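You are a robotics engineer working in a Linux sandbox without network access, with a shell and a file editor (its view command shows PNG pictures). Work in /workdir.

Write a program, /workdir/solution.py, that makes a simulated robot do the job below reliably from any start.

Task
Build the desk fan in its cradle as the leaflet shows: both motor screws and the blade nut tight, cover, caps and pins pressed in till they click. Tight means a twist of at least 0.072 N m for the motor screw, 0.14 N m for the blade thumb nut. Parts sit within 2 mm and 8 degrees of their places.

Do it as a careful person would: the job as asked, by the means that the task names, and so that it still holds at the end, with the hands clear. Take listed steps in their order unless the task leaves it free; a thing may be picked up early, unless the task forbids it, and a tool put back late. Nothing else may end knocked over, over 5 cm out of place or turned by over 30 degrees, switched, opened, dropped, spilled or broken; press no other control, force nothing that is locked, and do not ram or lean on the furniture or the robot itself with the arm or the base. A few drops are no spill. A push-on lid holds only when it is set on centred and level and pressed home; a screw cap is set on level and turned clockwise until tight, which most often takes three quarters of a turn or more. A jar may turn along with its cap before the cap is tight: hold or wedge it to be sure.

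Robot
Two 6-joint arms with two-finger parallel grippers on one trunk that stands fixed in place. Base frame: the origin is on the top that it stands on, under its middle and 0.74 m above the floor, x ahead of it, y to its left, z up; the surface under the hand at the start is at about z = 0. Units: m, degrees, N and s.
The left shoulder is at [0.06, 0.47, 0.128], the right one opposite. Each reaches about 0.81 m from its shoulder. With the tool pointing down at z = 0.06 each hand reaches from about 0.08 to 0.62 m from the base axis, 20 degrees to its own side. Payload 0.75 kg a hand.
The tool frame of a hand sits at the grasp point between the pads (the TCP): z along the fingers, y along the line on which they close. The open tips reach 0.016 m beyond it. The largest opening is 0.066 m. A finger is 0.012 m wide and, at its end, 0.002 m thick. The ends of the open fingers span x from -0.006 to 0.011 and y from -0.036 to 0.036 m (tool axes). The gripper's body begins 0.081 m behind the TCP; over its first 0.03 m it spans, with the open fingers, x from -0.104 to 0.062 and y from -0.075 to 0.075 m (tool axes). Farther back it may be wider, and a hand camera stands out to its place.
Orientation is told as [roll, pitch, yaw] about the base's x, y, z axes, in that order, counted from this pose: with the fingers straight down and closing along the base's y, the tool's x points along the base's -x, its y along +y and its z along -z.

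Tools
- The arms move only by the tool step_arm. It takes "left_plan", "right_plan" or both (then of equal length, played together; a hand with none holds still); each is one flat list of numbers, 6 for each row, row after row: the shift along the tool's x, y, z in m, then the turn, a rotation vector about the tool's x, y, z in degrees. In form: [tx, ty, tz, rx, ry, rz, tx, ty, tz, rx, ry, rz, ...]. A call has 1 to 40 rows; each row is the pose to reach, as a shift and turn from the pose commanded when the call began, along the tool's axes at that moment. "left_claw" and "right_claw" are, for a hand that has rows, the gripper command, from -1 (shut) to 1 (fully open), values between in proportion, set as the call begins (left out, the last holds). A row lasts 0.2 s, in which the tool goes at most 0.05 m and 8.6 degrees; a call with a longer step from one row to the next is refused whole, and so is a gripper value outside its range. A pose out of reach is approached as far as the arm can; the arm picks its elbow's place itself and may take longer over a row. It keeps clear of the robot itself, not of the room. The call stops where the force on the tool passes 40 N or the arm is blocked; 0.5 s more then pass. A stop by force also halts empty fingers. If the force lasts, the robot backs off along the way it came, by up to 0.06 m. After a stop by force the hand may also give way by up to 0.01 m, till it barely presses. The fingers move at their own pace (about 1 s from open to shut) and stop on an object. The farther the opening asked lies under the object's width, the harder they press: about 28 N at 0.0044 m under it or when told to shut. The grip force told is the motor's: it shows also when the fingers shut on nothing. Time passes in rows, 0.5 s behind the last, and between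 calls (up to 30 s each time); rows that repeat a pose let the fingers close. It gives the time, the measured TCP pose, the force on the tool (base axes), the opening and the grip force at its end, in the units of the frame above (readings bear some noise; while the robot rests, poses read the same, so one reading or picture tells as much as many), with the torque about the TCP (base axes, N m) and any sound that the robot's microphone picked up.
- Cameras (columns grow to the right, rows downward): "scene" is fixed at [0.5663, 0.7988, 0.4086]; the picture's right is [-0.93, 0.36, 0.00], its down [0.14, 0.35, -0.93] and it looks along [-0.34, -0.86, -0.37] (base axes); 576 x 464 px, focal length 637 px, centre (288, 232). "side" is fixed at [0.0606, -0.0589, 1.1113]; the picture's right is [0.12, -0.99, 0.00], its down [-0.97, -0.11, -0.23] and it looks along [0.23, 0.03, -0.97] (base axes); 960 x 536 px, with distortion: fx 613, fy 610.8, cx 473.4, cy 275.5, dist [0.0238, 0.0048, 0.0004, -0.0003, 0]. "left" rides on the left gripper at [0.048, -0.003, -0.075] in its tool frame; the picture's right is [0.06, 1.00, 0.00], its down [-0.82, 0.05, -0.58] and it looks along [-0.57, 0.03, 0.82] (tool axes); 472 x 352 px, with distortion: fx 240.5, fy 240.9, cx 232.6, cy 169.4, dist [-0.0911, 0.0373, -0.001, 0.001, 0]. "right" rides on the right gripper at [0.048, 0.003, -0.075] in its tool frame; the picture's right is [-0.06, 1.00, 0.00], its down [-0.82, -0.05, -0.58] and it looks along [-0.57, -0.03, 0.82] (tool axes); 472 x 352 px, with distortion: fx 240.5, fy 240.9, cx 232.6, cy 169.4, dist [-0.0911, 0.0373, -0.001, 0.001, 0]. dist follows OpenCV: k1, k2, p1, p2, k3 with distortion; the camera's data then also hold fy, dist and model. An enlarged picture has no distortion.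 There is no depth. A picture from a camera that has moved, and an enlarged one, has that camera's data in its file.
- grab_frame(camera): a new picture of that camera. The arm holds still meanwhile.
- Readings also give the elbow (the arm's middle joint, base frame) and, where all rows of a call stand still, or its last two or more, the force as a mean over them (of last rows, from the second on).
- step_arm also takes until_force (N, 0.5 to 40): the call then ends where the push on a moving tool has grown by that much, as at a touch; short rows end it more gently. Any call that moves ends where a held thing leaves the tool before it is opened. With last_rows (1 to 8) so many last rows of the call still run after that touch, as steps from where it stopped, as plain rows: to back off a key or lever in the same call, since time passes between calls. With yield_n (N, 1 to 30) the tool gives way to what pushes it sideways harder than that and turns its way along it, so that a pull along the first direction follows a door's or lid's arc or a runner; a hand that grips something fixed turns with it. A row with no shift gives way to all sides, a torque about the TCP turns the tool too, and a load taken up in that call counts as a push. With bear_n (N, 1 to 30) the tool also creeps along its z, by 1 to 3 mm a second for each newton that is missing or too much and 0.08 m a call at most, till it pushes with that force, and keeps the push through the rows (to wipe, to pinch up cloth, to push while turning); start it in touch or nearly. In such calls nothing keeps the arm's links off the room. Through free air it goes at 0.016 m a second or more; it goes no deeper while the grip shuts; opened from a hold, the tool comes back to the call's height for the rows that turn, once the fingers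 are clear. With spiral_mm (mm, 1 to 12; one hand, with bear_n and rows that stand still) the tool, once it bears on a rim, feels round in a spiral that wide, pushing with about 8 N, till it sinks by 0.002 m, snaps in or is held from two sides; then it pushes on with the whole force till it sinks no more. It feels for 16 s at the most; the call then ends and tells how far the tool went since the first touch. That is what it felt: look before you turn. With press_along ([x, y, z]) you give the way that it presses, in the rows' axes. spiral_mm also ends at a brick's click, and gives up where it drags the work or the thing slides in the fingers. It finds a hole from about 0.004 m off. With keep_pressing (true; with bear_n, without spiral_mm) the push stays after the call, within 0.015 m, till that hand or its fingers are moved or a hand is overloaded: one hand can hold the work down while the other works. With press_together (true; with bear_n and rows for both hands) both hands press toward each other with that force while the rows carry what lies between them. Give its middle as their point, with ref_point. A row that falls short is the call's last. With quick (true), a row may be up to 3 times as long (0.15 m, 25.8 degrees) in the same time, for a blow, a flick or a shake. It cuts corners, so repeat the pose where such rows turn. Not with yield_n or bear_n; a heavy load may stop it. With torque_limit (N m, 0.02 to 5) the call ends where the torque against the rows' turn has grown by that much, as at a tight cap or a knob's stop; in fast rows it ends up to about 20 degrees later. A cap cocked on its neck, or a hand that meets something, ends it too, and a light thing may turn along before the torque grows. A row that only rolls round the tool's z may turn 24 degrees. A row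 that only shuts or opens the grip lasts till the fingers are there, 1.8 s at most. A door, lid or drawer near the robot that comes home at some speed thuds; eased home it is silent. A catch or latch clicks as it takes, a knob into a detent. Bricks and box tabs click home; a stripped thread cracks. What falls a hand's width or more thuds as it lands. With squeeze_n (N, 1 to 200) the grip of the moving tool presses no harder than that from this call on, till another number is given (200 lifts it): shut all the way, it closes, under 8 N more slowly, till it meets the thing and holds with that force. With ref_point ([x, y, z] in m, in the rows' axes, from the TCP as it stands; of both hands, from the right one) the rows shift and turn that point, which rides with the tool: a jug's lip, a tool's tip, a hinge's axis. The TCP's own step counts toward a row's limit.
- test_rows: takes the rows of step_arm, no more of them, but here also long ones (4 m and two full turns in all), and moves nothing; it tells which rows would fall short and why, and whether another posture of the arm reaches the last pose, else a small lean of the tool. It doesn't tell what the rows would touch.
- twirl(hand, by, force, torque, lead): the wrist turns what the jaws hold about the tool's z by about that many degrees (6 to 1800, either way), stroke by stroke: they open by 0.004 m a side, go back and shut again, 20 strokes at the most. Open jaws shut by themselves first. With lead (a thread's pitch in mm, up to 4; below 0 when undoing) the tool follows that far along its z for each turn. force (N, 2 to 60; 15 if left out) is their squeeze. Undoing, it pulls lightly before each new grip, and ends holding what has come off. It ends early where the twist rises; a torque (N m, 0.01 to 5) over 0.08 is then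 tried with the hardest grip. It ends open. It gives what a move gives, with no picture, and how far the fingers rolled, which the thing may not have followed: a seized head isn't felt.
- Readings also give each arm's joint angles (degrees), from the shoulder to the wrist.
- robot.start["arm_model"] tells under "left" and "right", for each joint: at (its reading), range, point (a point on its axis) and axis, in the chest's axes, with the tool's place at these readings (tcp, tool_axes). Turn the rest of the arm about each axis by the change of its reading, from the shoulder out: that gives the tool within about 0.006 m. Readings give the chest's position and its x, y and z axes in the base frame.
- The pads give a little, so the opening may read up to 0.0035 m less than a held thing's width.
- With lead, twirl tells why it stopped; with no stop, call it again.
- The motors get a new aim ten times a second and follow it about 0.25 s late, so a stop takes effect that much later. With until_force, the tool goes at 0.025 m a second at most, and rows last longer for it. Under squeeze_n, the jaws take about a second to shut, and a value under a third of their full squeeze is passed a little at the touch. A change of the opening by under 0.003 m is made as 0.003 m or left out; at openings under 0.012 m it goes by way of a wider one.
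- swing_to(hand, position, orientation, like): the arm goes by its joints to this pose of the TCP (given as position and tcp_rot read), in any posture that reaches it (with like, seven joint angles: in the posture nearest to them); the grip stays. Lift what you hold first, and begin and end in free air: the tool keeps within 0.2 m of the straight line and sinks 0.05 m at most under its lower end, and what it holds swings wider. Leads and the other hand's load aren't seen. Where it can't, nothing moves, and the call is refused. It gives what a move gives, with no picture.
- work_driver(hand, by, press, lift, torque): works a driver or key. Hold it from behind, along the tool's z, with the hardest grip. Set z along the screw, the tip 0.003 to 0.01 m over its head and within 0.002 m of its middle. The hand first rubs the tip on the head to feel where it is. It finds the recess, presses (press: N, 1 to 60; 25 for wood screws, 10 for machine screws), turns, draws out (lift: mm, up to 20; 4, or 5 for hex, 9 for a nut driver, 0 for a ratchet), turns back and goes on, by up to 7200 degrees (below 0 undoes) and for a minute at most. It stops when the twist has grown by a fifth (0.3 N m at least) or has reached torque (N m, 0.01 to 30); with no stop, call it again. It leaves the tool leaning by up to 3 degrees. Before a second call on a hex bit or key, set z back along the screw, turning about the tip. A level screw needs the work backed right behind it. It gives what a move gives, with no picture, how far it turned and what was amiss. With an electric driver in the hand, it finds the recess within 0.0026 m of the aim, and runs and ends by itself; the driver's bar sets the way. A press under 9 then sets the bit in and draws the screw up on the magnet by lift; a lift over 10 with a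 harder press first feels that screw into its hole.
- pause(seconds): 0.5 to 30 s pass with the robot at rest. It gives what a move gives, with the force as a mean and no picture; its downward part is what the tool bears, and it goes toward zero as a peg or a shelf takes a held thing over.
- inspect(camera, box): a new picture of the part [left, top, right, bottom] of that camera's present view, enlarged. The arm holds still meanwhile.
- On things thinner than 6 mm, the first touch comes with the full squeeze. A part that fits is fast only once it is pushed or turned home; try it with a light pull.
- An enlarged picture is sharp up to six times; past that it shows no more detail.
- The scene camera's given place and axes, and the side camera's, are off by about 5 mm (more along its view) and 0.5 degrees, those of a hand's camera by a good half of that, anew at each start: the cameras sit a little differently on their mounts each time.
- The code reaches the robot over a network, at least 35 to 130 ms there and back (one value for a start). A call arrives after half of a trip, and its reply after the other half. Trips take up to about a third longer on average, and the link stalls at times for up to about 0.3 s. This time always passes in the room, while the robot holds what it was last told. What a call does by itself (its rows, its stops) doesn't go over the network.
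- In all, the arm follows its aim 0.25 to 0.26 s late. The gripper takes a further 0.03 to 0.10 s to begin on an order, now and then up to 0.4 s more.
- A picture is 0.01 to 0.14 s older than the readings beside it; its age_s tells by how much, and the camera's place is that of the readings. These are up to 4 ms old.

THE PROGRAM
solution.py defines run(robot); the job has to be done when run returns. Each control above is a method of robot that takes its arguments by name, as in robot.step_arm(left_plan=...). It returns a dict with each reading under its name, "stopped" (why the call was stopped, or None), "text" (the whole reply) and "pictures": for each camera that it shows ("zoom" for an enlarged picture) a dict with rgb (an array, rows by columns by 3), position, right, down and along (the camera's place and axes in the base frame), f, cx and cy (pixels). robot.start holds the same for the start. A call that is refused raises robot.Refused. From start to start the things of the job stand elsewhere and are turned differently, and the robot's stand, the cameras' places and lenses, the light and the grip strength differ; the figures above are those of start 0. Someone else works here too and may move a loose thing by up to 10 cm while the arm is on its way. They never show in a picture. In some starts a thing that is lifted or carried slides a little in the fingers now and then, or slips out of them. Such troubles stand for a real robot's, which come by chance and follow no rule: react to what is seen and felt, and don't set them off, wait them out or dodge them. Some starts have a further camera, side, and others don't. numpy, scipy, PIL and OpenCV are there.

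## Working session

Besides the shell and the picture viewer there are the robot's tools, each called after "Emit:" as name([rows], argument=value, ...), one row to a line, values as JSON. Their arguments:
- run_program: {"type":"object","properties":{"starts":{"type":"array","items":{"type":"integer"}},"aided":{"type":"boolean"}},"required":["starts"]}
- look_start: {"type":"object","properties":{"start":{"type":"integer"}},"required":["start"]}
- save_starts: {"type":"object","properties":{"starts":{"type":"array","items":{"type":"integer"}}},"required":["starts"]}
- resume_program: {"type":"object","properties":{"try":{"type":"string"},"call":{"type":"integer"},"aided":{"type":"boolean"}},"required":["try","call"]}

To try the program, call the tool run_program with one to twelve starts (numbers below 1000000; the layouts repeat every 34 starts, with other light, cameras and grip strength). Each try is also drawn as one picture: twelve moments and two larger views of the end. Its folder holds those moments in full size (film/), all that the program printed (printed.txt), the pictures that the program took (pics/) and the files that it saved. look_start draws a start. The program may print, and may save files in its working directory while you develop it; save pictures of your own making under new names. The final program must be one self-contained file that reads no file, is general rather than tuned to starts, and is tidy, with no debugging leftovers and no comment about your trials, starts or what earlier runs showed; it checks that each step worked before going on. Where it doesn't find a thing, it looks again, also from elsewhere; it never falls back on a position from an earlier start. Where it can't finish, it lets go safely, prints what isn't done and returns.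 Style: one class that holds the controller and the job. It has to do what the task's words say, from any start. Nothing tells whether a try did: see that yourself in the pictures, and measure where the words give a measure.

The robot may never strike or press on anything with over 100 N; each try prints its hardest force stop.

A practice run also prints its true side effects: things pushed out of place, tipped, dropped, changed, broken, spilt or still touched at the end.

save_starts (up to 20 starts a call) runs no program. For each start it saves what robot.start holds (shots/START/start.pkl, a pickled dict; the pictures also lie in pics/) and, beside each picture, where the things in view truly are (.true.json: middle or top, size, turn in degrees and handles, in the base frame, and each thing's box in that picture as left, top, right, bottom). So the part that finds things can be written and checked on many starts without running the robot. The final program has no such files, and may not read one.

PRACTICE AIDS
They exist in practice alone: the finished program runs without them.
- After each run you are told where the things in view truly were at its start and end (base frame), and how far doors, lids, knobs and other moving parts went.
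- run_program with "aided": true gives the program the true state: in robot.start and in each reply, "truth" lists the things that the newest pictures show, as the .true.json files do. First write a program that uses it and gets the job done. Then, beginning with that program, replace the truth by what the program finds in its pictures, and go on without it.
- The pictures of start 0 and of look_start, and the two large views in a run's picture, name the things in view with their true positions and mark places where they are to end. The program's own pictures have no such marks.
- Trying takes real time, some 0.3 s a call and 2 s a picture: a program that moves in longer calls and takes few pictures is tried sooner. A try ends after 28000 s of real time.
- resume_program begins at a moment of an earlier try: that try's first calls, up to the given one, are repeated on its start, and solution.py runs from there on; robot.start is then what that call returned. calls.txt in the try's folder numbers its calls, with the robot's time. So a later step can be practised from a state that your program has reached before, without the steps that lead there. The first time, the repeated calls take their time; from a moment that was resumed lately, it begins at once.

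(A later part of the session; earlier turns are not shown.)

```bash
cd /workdir; wc -l src/*.py; cat src/20_robot.py
```

```text
   142 src/00_head.py
    70 src/10_models.py
   173 src/12_parts.py
    57 src/15_tables.py
   316 src/20_robot.py
   194 src/30_vision.py
   111 src/40_look.py
    69 src/42_survey.py
   176 src/44_detect.py
   295 src/50_things.py
   197 src/54_plan.py
   255 src/55_handle.py
   292 src/60_job.py
  2347 total

class FanBuilder:
    def __init__(self, robot):
        self.robot, self.reply = robot, robot.start
        self.random = np.random.default_rng(0)
        self.blocks = {name: np.array(blocks, float) for name, blocks in BENCH.items()}
        self.left, self.right = self.arms = [self.new_arm("left", 1), self.new_arm("right", -1)]
        self.things, self.heard, self.scenes, self.shaft = [], [], {}, None
        self.add_thing(DRIVER, shift(-0.0045, 0.424, 0.006))
        self.note(robot.start)
        self.note_stands()

    def new_arm(self, name, side):
        lens = self.reply["pictures"][name]
        arm = SimpleNamespace(name=name, side=side, stand=shift(0.06, side * 0.47, 0.128), load=None,
                              signs=np.array([-side, 1, 1, -side, 1, -side]), aim=self.told_pose(name),
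                              lag=np.array([PLAY, -PLAY]), way=np.zeros(6, int), errors=np.zeros(18), sights=[],
                              size=np.array(lens["rgb"].shape[1::-1]), lens=lens,
                              parked=PARKED * (side, 1, 1, 1, 1, 1), adrift=False)
        arm.told_mount = inverse(arm.aim) @ self.told_camera(lens)
        arm.base, arm.zeros, arm.mount = self.geometry(arm, arm.errors)
        return arm

    # -------------------------------------------------------------- readings

    def told_pose(self, name):
        pose = shift(*self.reply[name + "_position"])
        pose[:3, :3] = Rotation.from_euler("xyz", self.reply[name + "_tcp_rot"], degrees=True).as_matrix()
        return pose @ DOWN

    @staticmethod
    def told_camera(shot):
        pose = shift(*shot["position"])
        pose[:3, :3] = Rotation.from_matrix(np.c_[shot["right"], shot["down"], shot["along"]]).as_matrix()
        return pose

    @staticmethod
    def geometry(arm, errors):
        """The shoulder's pose in the cradle's frame, the joint zeros and the camera's mount."""
        return shift(-0.293, 0.02) @ arm.stand @ motion(errors[:6]), errors[6:12], arm.told_mount @ motion(errors[12:])

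    def told_angles(self, arm, pose):
        """The read joint angles, sharpened by a read tool pose."""
        angles = np.radians(np.delete(self.reply[arm.name + "_joint angles"], 2)) * arm.signs
        frames = chain(arm.stand, angles)
        miss = np.r_[pose[:3, 3] - frames[6, :3, 3], step_of(pose @ inverse(frames[6]))[3:]]
        weight = np.array([20, 20, 20, 3, 3, 3])
        rows = np.r_[jacobian(frames, pose[:3, 3]) * weight[:, None], np.eye(6)]
        return angles + np.linalg.lstsq(rows, np.r_[miss * weight, np.zeros(6)], rcond=None)[0]

    def note(self, reply):
        self.reply = reply
        self.heard.append(reply.get("heard") or "")
        for arm in self.arms:
            arm.read = self.told_angles(arm, self.told_pose(arm.name))
            arm.width = reply[arm.name + "_width"]
        return reply

    def note_stands(self):
        middle = (self.left.base[:2, 3] + self.right.base[:2, 3]) / 2 / MM
        self.blocks["pole"] = np.array([(middle[0] - 60, middle[1], 0, 58, 58, 58, 40),
                                        (middle[0] - 70, middle[1], 0, 40, 30, 10, 2000)])
        for arm in self.arms:
            x, y = arm.base[:2, 3] / MM
            self.blocks[arm.name + " base"] = np.array([(x, y, 0, 104, 104, 90, 25), (x, y, 0, 72, 72, 72, 160),
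                                                        (x - 140, y, 0, 60, 50, 0, 90)])

    @staticmethod
    def angles(arm):
        return arm.read + arm.zeros

    def tool(self, arm):
        """Where the tool truly is, in the cradle's frame."""
        return chain(arm.base, self.angles(arm))[6]

    def other(self, arm):
        return self.right if arm is self.left else self.left

    # ------------------------------------------------------------ clearances

    @staticmethod
    def balls(arm, angles, width, load):
        """Centres (posture, ball) and radii of the arm's body, then its fingers, then its load."""
        fingers = np.vstack([(FINGER * MM + (0, width / 2, 0, 0)) * (1, side, 1, 1) for side in (1, -1)])
        balls = [BODY[:, 1:] * MM, fingers]
        if load is not None:
            balls.append(np.c_[apply(load.pose, load.part.balls[:, :3]), load.part.balls[:, 3]])
        balls = np.vstack(balls)
        owners = np.r_[BODY[:, 0], np.full(len(balls) - len(BODY), 6)].astype(int)
        frames = chain(arm.base, np.atleast_2d(angles))[:, owners]
        return np.einsum("nbij,bj->nbi", frames[..., :3, :3], balls[:, :3]) + frames[..., :3, 3], balls[:, 3]

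    def gaps(self, centres, ignore=(), blocks=None):
        """The distance from each point to the nearest block."""
        if blocks is None:
            blocks = np.vstack([blocks for name, blocks in self.blocks.items() if name not in ignore])
        x, y, yaw, length, width, corner, top = (blocks * (MM, MM, DEG, MM, MM, MM, MM)).T
        dx, dy = centres[..., :1] - x, centres[..., 1:2] - y
        u = np.abs(dx * np.cos(yaw) + dy * np.sin(yaw)) - length + corner
        v = np.abs(dy * np.cos(yaw) - dx * np.sin(yaw)) - width + corner
        beside = np.hypot(np.maximum(u, 0), np.maximum(v, 0)) + np.minimum(np.maximum(u, v), 0) - corner
        above = centres[..., 2:] - top
        inside = np.minimum(np.maximum(beside, above), 0)
        return (np.hypot(np.maximum(beside, 0), np.maximum(above, 0)) + inside).min(-1)

    def clearance(self, arm, angles, width=None, load=None, touching=None, alone=False):
        """For each posture the least gaps of the arm's body and of its fingers with their load.

        touching: the blocks that fingers and load may touch, as they then may the table.
        """
        width = arm.width if width is None else width
        centres, radii = self.balls(arm, angles, width, load)
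        count = len(BODY)
        body = np.minimum(self.gaps(centres[:, :count]), centres[:, :count, 2])
        tips = self.gaps(centres[:, count:], touching or ())
        gaps = np.c_[body, np.minimum(tips, centres[:, count:, 2]) if touching is None else tips] - radii
        hand, upper = slice(11, None), slice(0, 3)
        own = norm(centres[:, hand, None] - centres[:, None, upper]) - radii[hand, None] - radii[upper]
        gaps[:, hand] = np.minimum(gaps[:, hand], own.min(2))
        if norm(centres[:, count, :2] - arm.base[:2, 3]).min() < 0.25:
            told = self.balls(arm, angles - arm.zeros, width, None)[0][:, hand] - (*arm.base[:2, 3], 0)
            barred = (self.gaps(told, blocks=KEEP_OUT) - radii[hand][:told.shape[1]]).min(1)
            gaps[:, 1] = np.minimum(gaps[:, 1], barred)
        if not alone:
            mate = self.other(arm)
            others, sizes = self.balls(mate, self.angles(mate), mate.width, mate.load)
            near = norm(others[0, :, None] - centres[:, 13]).min(1) < 0.5
            if near.any():
                apart = norm(centres[:, :, None] - others[0, near]) - sizes[near] - radii[:, None]
                gaps = np.minimum(gaps, apart.min(2) - 8 * MM)
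        frames = chain(arm.base, np.atleast_2d(angles))
        gaps[:, 0] = ((frames[:, 4, :3, 3] - frames[:, 0, :3, 3]) * frames[:, 0, :3, 0]).sum(1) - WRIST_OUT
        return gaps[:, :count].min(1), gaps[:, count:].min(1)

    def room(self, arm, angles, **options):
        return np.minimum(*self.clearance(arm, angles, load=arm.load, **options))

    # ---------------------------------------------------------------- moving

    @staticmethod
    def spread_out(arm, corners, stride):
        """Postures along the joint-space path, at most a stride (m, or 3 rad per m) apart."""
        path = [corners[0]]
        for start, end in zip(corners, corners[1:]):
            tools = chain(arm.base, np.linspace(start, end, 9))[:, 6]
            turns = norm(np.diff(tools[:, :3, :3], axis=0).reshape(8, 9)) / np.sqrt(2)
            longest = max(norm(np.diff(tools[:, :3, 3], axis=0)).max(), turns.max() / 3, np.abs(end - start).max() / 32)
            path += list(np.linspace(start, end, int(8 * longest / stride) + 2)[1:])

    def route(self, arm, goal, margin=18 * MM):
        """The corners of a free joint-space path to the goal."""
        start = self.angles(arm)
        ends = self.room(arm, [start, goal])

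        def free(corners):
            path = self.spread_out(arm, corners, 0.02)
            away = [np.abs(path - end).max(1) * 0.08 for end in (start, goal)]
            needed = np.minimum(margin, np.minimum(ends[0] + away[0], ends[1] + away[1]) - 2 * MM)
            return (self.room(arm, path) > needed).all()

        def lifted(angles, height):
            higher = posture(arm.base, raised(chain(arm.base, angles)[6], height))
            return angles - (0, height * 2, 0, 0, 0, 0) if higher is None else higher

        if free([start, goal]):
            return [start, goal]
        hubs = np.array([lifted(end, height) for end in (start, goal) for height in (0.04, 0.1, 0.18)])
        centres = np.vstack([hubs, hubs[[1, 4]].mean(0), start, goal, arm.parked])
        outward, inward, tried = [], [], set()
        for spread in (0.1, 0.15, 0.2, 0.3, 0.4, 0.5, 0.6):
            hubs = hubs[self.room(arm, hubs) > min(margin, ends.min() + 5 * MM)]
            outward += [tuple(hub) for hub in hubs if free([start, hub])]
            inward += [tuple(hub) for hub in hubs if free([hub, goal])]
            ways = [np.array([start, *pair, goal]) for pair in set(itertools.product(outward, inward)) - tried]
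            for way in sorted(ways, key=lambda way: norm(np.diff(way, axis=0)).sum())[:40]:
                tried.add((tuple(way[1]), tuple(way[2])))
                if free(way[1:3]):
                    return way
            hubs = np.clip(self.random.normal(np.tile(centres, (3, 1)), spread), LOWEST, HIGHEST)
        raise Trouble(f"no free way for the {arm.name} arm")

    def step(self, arm, rows, **options):
        try:
            reply = self.note(self.robot.step_arm(**{arm.name + "_plan": rows}, **options))
        except self.robot.Refused as refusal:
            raise Trouble(f"a move was refused: {refusal}") from refusal
        if reply["stopped"] or "out of reach" in reply["text"]:
            self.halt(reply["stopped"] or f"the {arm.name} arm fell short")

    def halt(self, reason):
        for arm in self.arms:
            arm.aim, arm.adrift = self.told_pose(arm.name), True
        raise Trouble(reason)

    def anchor(self, arm):
        """Makes the robot's aim known again after a stop, by a swing to where the arm is."""
        orientation = Rotation.from_matrix((arm.aim @ DOWN)[:3, :3]).as_euler("xyz", degrees=True)
        with contextlib.suppress(self.robot.Refused):
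            reply = self.robot.swing_to(hand=arm.name, position=arm.aim[:3, 3].tolist(),
                                        orientation=orientation.tolist(),
                                        like=list(self.reply[arm.name + "_joint angles"]))
            arm.adrift = bool(self.note(reply)["stopped"])

    def send(self, arm, poses, **options):
        """Commands the poses, given as the robot reads them, one to a row."""
        if arm.adrift:
            self.anchor(arm)
        while poses:
            rows = [step_of(inverse(arm.aim) @ pose) / (1, 1, 1, DEG, DEG, DEG) for pose in poses[:40]]
            rows = list(itertools.takewhile(lambda row: norm(row[3:]) < 165, rows))
            self.step(arm, np.ravel(rows).tolist(), **options)
            arm.aim, poses = poses[len(rows) - 1], poses[len(rows):]

    def aim_at(self, arm, aims, **options):
        """Commands the joint angles, given as the robot reads them."""
        poses = [arm.aim]
        for pose in chain(arm.stand, aims)[:, 6]:
            step = step_of(inverse(poses[-1]) @ pose)
            count = int(max(norm(step[:3]) / 0.049, norm(step[3:]) / (8.5 * DEG))) + 1
            poses += [blend(poses[-1], pose, (i + 1) / count) for i in range(count)]
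        self.send(arm, poses[1:], **options)

    def drive(self, arm, path, push=0.0, rest=0, learn=True, **options):
        """Runs through the postures, each joint aimed ahead by what friction holds it back."""
        aims, before = [], self.angles(arm)
        for angles in path:
            change = angles - before
            arm.way = np.where(np.abs(change) > 0.08 * DEG, change > 0, arm.way).astype(int)
            aims.append(angles - arm.zeros - arm.lag[arm.way, range(6)])
            before = np.where(np.abs(change) > 0.08 * DEG, angles, before)
        aims[-1] = aims[-1] + push
        self.aim_at(arm, aims + aims[-1:] * rest, **options)
        if np.abs(self.angles(arm) - path[-1]).max() > 15 * DEG:
            self.halt(f"the {arm.name} arm didn't follow")
        if learn:
            miss = np.clip(self.angles(arm) - path[-1], -1.2 * DEG, 1.2 * DEG)
            arm.lag[arm.way, range(6)] += 0.55 * miss
            arm.lag[1 - arm.way, range(6)] += 0.25 * miss
            middle, play = arm.lag.mean(0), np.clip((arm.lag[0] - arm.lag[1]) / 2, 0.5 * PLAY, 1.6 * PLAY)
            arm.lag = np.array([middle + play, middle - play])

    def travel(self, arm, pose, rest=1):
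        """Takes the tool to the pose through free air."""
        goal = pose if np.ndim(pose) == 1 else posture(arm.base, pose)
        if goal is None:
            raise Trouble(f"out of the {arm.name} arm's reach")
        path = self.spread_out(arm, self.route(arm, goal), 0.04 if arm.load is None else 0.018)
        ease = [path[-1] + (path[-2] - path[-1]) * 0.25] if len(path) > 2 else []
        self.drive(arm, [*path[1:-1], *ease, goal], rest=rest)

    def line(self, arm, pose, stride):
        start = self.tool(arm)
        step = step_of(inverse(start) @ pose)
        count = int(max(norm(step[:3]), norm(step[3:]) / 4) / stride) + 1
        path = [posture(arm.base, blend(start, pose, (i + 1) / count)) for i in range(count)]
        if path[-1] is None:
            raise Trouble(f"out of the {arm.name} arm's reach")
        return [angles for angles in path if angles is not None]

    def glide(self, arm, pose, stride=0.012, **options):
        """Takes the tool straight to the pose."""
        self.drive(arm, self.line(arm, pose, stride), **options)

    def settle(self, arm, pose, within=0.5, point=FINGER_ENDS, height=1.2, tries=10):
        """Nudges the arm till a point of the tool is that near (mm) to its place, sideways and in height."""
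        lag, far = arm.lag.copy(), 0
        for attempt in range(tries + 1):
            miss = (apply(self.tool(arm), point) - apply(pose, point)) / MM
            far = far + 1 if norm(miss) > 6 else 0
            if far > tries // 3:
                arm.lag = lag
                raise Trouble(f"something holds the {arm.name} arm back")
            if norm(miss[:2]) < within and abs(miss[2]) < height or attempt == tries:
                return norm(miss[:2])
            self.glide(arm, pose, rest=1)

    def roll(self, arm, angle, stride=23, rest=0, sink=0.0, **options):
        """Turns the last joint alone, clockwise as seen from behind; returns how far it trails (degrees)."""
        shares = np.linspace(0, 1, int(abs(angle) / stride) + 2)[1:].tolist() + [1] * rest
        self.send(arm, [arm.aim @ turn(z=angle * share) @ shift(z=sink * share) for share in shares], **options)
        return np.degrees(self.told_angles(arm, arm.aim)[5] - arm.read[5])

    def set_claw(self, arm, width):
        self.step(arm, [0.0] * 6, **{arm.name + "_claw": float(np.clip(2 * width / OPEN - 1, -1, 1))})

    def park(self, arm):
        if np.abs(self.angles(arm) - arm.parked).max() > 4 * DEG:
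            self.travel(arm, arm.parked, rest=0)

    def pushing(self, arm, point, force):
        """The joint offsets that make the arm push down at a point with that force."""
        return -force * jacobian(chain(arm.base, self.angles(arm)), point)[2] / STIFFNESS

    def relax(self, arm):
        """Aims the arm at where it is, so that it pushes no more."""
        self.drive(arm, [self.angles(arm)], push=arm.lag[arm.way, range(6)] - arm.lag.mean(0), rest=1, learn=False)

    def press(self, arm, goal, point, forces, rest=3):
        """Pushes down with each force in turn, keeping the tool plumb with the goal; yields after each.

        point: where it pushes, in the tool's frame. What it yields is how far (mm) that is above its goal.
        """
        def height():
            return apply(self.tool(arm), point)[2] - apply(goal, point)[2]

        trim = np.zeros(6)
        for force in forces:
            plumb = posture(arm.base, raised(goal, height()))
            if plumb is None:
                raise Trouble(f"out of the {arm.name} arm's reach")
            trim = np.clip(trim + 0.7 * (plumb - self.angles(arm)), -1.5 * DEG, 1.5 * DEG)
            push = self.pushing(arm, apply(goal, point), force)
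            friction = arm.lag.mean(0) + np.array([0, -1, -1, 0, 0, 0]) * np.sign(push) * PLAY
            self.aim_at(arm, [plumb - arm.zeros - friction + push + trim] * (1 + rest))
            yield height() / MM
```

```bash
cd /workdir; cat src/60_job.py
```

```text
    # ------------------------------------------------------------------- job

    def prepare(self):
        """Calibrates both arms and finds the leaflet."""
        self.park(self.right)
        self.match_readings()
        pictures = []
        for arm in self.arms:
            self.park(self.other(arm))
            self.calibrate(arm)
            self.go_and_see(arm, (0.19, 0, 0.03), 0.36, 0.15, (24, 10 * arm.side), 5)
            pictures.append(self.picture(arm))
        self.note_leaflet(pictures)

    def survey(self):
        """Finds the parts."""
        del self.things[1:]
        pictures = self.sweep(SPOTS)
        for part in (HOUSING, GUARD, COVER, ROTOR, MOTOR, BATTERY, BOARD, HUB, NUT, WHEEL):
            self.add_thing(part, self.detect(part, pictures))
        for spot in POSTS[:2]:
            self.add_thing(SCREW, shift(*spot))
        for _ in range(4):
            self.add_thing(PIN, None)
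        self.find_pins(pictures)

    def in_the_way(self, pin):
        """Whether a pin lies in the cradle, on another part, or where the fan would keep the fingers from it."""
        points = apply(pin.pose, np.linspace((0, 0, 0), (0, 0, 0.03), 6)) * (1, 1, 0)
        parts = [thing.name for thing in self.things if thing.part not in (PIN, DRIVER) and thing.pose is not None]
        if self.gaps(points, blocks=FAN).min() < 8 * MM:
            return True
        others = np.vstack([self.blocks[name] for name in parts])
        if self.gaps(points, blocks=others).min() < 0 and self.picks(pin, True):
            return True
        self.blocks["fan"] = FAN
        picks = self.picks(pin, True, ignore=parts)
        del self.blocks["fan"]
        return sum(pick[0] < EASY for pick in picks) < 5

    def clear_up(self):
        """Moves the pins that are in the way to the open bench."""
        def clear(pin):
            for _ in range(4):
                if not self.in_the_way(pin):
                    return
                self.set_aside(pin, holes)
            raise Trouble("a push pin is still in the way")

        holes = [shift(0.058 * a, 0.029 + 0.058 * b, 0.05) @ turn(z=yaw)
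                 for a, b in CORNERS[2:] for yaw in range(0, 360, 30)]
        if any(pin.pose is None for pin in self.all_of(PIN)):
            flat = [thing.pose[:2, 3] for thing in (self.the(ROTOR), self.the(HUB)) if thing.pose is not None]
            self.find_pins(self.sweep([(0.02, 0.06), (0.02, -0.06), *flat]))
        for pin in self.all_of(PIN):
            if pin.pose is not None:
                self.persist(pin, clear, pin)

    def mount(self, thing, guide, spots, entry, proud):
        """Takes a thing to one of the spots (mm) on the guide and checks that it sits there."""
        if thing.part in (SCREW, TIPPED_MOTOR) and tilt(thing.pose) > 30:
            self.stand_up(thing)
        fold = thing.part.fold
        yaws = np.arange(0, 360, 360 / (fold if fold in range(1, 6) else 18))
        seats = [guide.pose @ shift(*np.array(spot) * MM) @ turn(z=yaw) for spot in spots for yaw in yaws]
        fan = [other.name for other in self.things if other.fitted and other.part is not PIN]
        before = guide.pose
        way = self.fetch(thing, seats, fan + ["plate", "brackets"])
        place = inverse(before) @ way.seat
        self.insert(way.arm, guide, place, entry, proud)
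        return way.arm, place

    @staticmethod
    def place_of(thing, guide, spots, proud):
        """The place on the guide at which the thing sits, or at most that far (mm) above; None if there is none."""
        part, there, loose = thing.part, inverse(guide.pose) @ thing.pose, thing.part in (SCREW, PIN)
        pitch = 360 / part.fold if part.fold in (1, 2, 4) else 1
        for spot in spots:
            place = shift(*np.array(spot) * MM) @ turn(z=round(heading(there) / pitch) * pitch)
            x, y, z = (apply(inverse(place) @ there, part.model.middle) - part.model.middle) / MM
            if np.hypot(x, y) < 3 + loose and z < proud + 1 + 2 * loose and tilt(there) < (22 if loose else 4) \
                    and abs(heading(inverse(place) @ there)) < 5:
                return place
        return None

    def look_again(self, arm, thing, guide):
        """Looks at a thing that was let go, and at its guide."""
        if not self.locate(arm, thing, 4, True):
            arm = self.look_at(thing, True)
            if arm is None:
                raise Trouble(f"the {thing.part.name} isn't seen at its place")
        if guide.part is not None:
            self.locate(arm, guide, 2)

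    def fit_in(self, thing, guide, spots, entry, proud, top=None, deeper=0.0):
        """Puts a thing in its place. With a top (mm), it is then pressed there till it snaps in, that much deeper."""
        jammed = thing.pressed and not self.snapped(thing)
        place = None if jammed else self.place_of(thing, guide, spots, proud)
        if place is None:
            arm, place = self.mount(thing, guide, spots, entry, proud)
            self.let_go(arm)
            if top is None:
                self.look_again(arm, thing, guide)
                if self.place_of(thing, guide, spots, proud) is None:
                    raise Trouble(f"the {thing.part.name} doesn't sit at its place")
        seat = guide.pose @ place
        if top is not None:
            self.note_thing(thing, seat)
            if not self.snapped(thing):
                self.thumb(thing, top)
            if not self.snapped(thing):
                raise Trouble(f"the {thing.part.name} doesn't snap in")
        if thing.part in (HOUSING, MOTOR):
            seat = lying(*thing.pose[:2, 3], heading(thing.pose), seat[2, 3])
        thing.fitted = True
        self.note_thing(thing, thing.pose if thing.part is SCREW else raised(seat, -deeper * MM))

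    def put(self, thing, *arguments, **options):
        self.persist(thing, self.fit_in, thing, *arguments, **options)

    def hold_down(self, arm):
        """Presses shut fingers on the floor of the battery bay, so that the driver's magnet can't lift the fan."""
        spot = apply(self.the(HOUSING).pose, (0.008, -0.05, 0.042))
        outward = lying(*spot[:2], np.degrees(np.arctan2(*(spot - arm.base[:3, 3])[1::-1])), spot[2])
        goal = tool_at(outward @ turn(y=-28) @ turn(z=-150))
        self.set_claw(arm, 0)
        self.travel(arm, goal @ shift(z=-0.03), rest=1)
        self.glide(arm, goal, 0.005, rest=2)
        list(self.press(arm, goal, FINGER_ENDS, (3, 5)))

    def drive_screw(self, arm, screw):
        """Sets the driver's bit in the screw and presses, which runs it, till its clutch clicks."""
        load, motor = arm.load, self.the(MOTOR)
        holes = [apply(motor.pose, (x, 0, 0.0305)) for x in (0.026, -0.026)]
        hole = min(holes, key=lambda hole: norm(hole - self.middle(screw)))
        yaw = np.degrees(np.arctan2(*(hole - arm.base[:3, 3])[1::-1]))

        def goal(height):
            head = apply(screw.pose, (0, 0, 0.017)) if tilt(screw.pose) > 6 and height > 0 else hole
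            return lying(*head[:2], yaw, hole[2] + height * MM) @ inverse(load.pose)

        self.travel(arm, goal(25), rest=3)
        for attempt in range(5):
            self.check_load(arm)
            if attempt:
                self.locate(arm, screw, 4, True)
            nudge = shift(*apply(turn(z=137.5 * attempt), (MM * np.sqrt(attempt), 0, 0)))
            self.glide(arm, nudge @ goal(4), 0.005, rest=2)
            self.settle(arm, nudge @ goal(3), 0.4, load.pose[:3, 3], 1)
            push = self.pushing(arm, hole, 2)
            self.glide(arm, raised(nudge @ goal(3), -6 * MM), 0.003, rest=2, push=push, learn=False)
            since, heights = len(self.heard), []
            for height in self.press(arm, nudge @ goal(-3), load.pose[:3, 3], np.linspace(9, 17, 12), 4):
                heights.append(height)
                if self.sounded("click", since) or height < -9.5 or len(heights) > 5 and heights[-5] - height < 0.7:
                    break
            self.check_load(arm)
            self.relax(arm)
            start = self.tool(arm)
            self.glide(arm, raised(start, 0.014), 0.002, rest=1, learn=False)
            self.glide(arm, raised(start, 0.034), 0.006, rest=2)
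            if self.sounded("click", since) and height < -3:
                self.note_thing(screw, shift(*hole - (0, 0, 0.022)))
                screw.tight = True
                return
        raise Trouble("a motor screw doesn't come tight")

    def drive_screws(self):
        driver, (arm, helper) = self.the(DRIVER), self.arms
        grasp = self.grasps(driver, False)[0]
        self.park(helper)
        self.set_claw(arm, grasp.opening)
        self.travel(arm, driver.pose @ grasp.pose @ shift(z=-0.105), rest=2)
        self.locate(arm, driver, 14, True)
        self.pick(arm, driver, grasp)
        arm.load.home = lying(*apply(arm.load.home, (0, 0, 0.066))[:2], heading(driver.pose), driver.pose[2, 3])
        self.glide(arm, shift(-0.02) @ self.tool(arm), 0.005, rest=1)
        self.hold_down(helper)
        for screw in self.all_of(SCREW):
            if not screw.tight:
                self.drive_screw(arm, screw)
        self.relax(helper)
        self.glide(helper, self.tool(helper) @ shift(z=-0.035), learn=False)
        self.park(helper)
        self.put_down(arm, arm.load.home, arm.load.hold)

    def find_shaft(self):
        """Where the motor's shaft stands in the housing (mm)."""
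        housing, motor = self.the(HOUSING), self.the(MOTOR)
        arm = self.look_at(motor)
        if arm is None or not self.locate(arm, housing, 2):
            raise Trouble("the motor isn't seen in the housing")
        return apply(inverse(housing.pose), apply(motor.pose, (0, 0, 0.025)))[:2] / MM

    def screw_nut(self):
        """Sets the nut on the shaft and turns it down, stroke by stroke, till it is tight."""
        nut, housing, shaft = self.the(NUT), self.the(HOUSING), self.shaft
        fan = [thing.name for thing in self.things if thing.fitted]
        seats = [housing.pose @ shift(*shaft * MM, 0.0451) @ turn(z=yaw) for yaw in range(0, 360, 30)]
        way = self.fetch(nut, seats, fan)
        arm, wound = way.arm, np.degrees(posture(way.arm.base, way.seat @ way.grasp.pose)[5]) + 145
        self.insert(arm, housing, inverse(housing.pose) @ way.seat @ turn(z=wound), 4, 2.5)
        axis, ends = self.tool(arm) @ arm.load.pose, FINGER_ENDS * (0, 0, 1)
        self.note_thing(nut, axis)
        arm.load = None
        for stroke in range(12):
            list(self.press(arm, self.tool(arm), ends, (2,), 1))
            try:
                self.roll(arm, 145 - np.degrees(self.angles(arm)[5]), sink=MM, torque_limit=0.1)
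            except Trouble as stop:
                if "torque" in str(stop) and stroke > 3 and self.tighten(arm):
                    break
            self.set_claw(arm, 0.036)
            self.roll(arm, -145 - np.degrees(self.angles(arm)[5]))
            centre = lying(*axis[:2, 3], heading(self.tool(arm) @ DOWN), housing.pose[2, 3] + 0.0441)
            goal = centre @ DOWN @ shift(*-ends)
            self.settle(arm, goal, 0.7, ends, 1.5, 5)
            self.set_claw(arm, 0)
            if not 0.02 < arm.width < 0.028:
                raise Trouble("the blade nut isn't on the shaft")
        else:
            raise Trouble("the blade nut doesn't come tight")
        self.relax(arm)
        self.set_claw(arm, 0.038)
        self.glide(arm, raised(self.tool(arm), 0.03), 0.006, rest=2)
        self.note_thing(nut, housing.pose @ shift(*shaft * MM, 0.0401) @ turn(z=heading(self.tool(arm))))
        nut.fitted = True

    def tighten(self, arm):
        """Turns the nut on slowly; tells whether the wrist's spring then bears well over the twist that is asked."""
        for _ in range(20):
            if np.degrees(self.angles(arm)[5]) > 158:
                break
            if self.roll(arm, 2, 2, 1) > 1.6:
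                return True
        return False

    def set_screws(self):
        for screw, x in zip(self.all_of(SCREW), (26, -26)):
            self.put(screw, self.the(MOTOR), [(x, 0, 13)], 8.4, 2.5)

    def set_rotor(self):
        self.shaft = self.persist(None, self.find_shaft)
        self.put(self.the(ROTOR), self.the(HOUSING), [(*self.shaft, 30.1)], 19, 3)

    def set_pins(self):
        guard, holes = self.the(GUARD), [(58.2 * a, 58.2 * b, 4) for a, b in CORNERS]
        for pin in self.all_of(PIN):
            self.put(pin, guard, holes, 15, 6, top=32, deeper=8)
            holes.remove(min(holes, key=lambda hole: norm(apply(guard.pose, np.array(hole) * MM) - pin.pose[:3, 3])))

    def steps(self):
        """The steps of the job by name, in their order."""
        the, put = self.the, self.put
        return {
            "finding the cradle": lambda: self.persist(None, self.prepare),
            "finding the parts": lambda: self.persist(None, self.survey),
            "clearing the cradle": lambda: self.persist(None, self.clear_up),
            "housing": lambda: put(the(HOUSING), BENCH_TOP, [(0, 0, 8)], 16.2, 3),
            "motor": lambda: put(the(MOTOR), the(HOUSING), [(0, 29, 3)], 12.1, 3),
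            "setting the motor screws": self.set_screws,
            "tightening the motor screws": lambda: self.persist(None, self.drive_screws),
            "rotor": self.set_rotor,
            "blade nut": lambda: self.persist(the(NUT), self.screw_nut),
            "battery": lambda: put(the(BATTERY), the(HOUSING), [(-29, -72, 38.5)], 7, 1.4),
            "speed board": lambda: put(the(BOARD), the(HOUSING), [(38, -72, 42)], 5, 2.5),
            "battery cover": lambda: put(the(COVER), the(HOUSING), [(0, -70.5, 41)], 13, 1.9, top=19),
            "speed wheel cap": lambda: put(the(WHEEL), the(HOUSING), [(38, -72, 61.5)], 10, 5.5, top=13),
            "front guard": lambda: put(the(GUARD), the(HOUSING), [(0, 29, 41)], 6, 3),
            "push pins": self.set_pins,
            "hub cap": lambda: put(the(HUB), the(GUARD), [(0, 0, 25)], 3, 3.5, top=11),
        }

    def build(self):
        """Does the job; where it can't finish, lets go and tells what isn't done."""
        steps = self.steps()
        try:
            for name in list(steps):
                steps[name]()
                del steps[name]
            print("The fan is built.")
        except Exception as trouble:
            print(f"Not done ({trouble}): {', '.join(steps)}.")
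            self.give_up()
        for arm in self.arms:
            with contextlib.suppress(Trouble):
                self.park(arm)


def run(robot):
    FanBuilder(robot).build()
```

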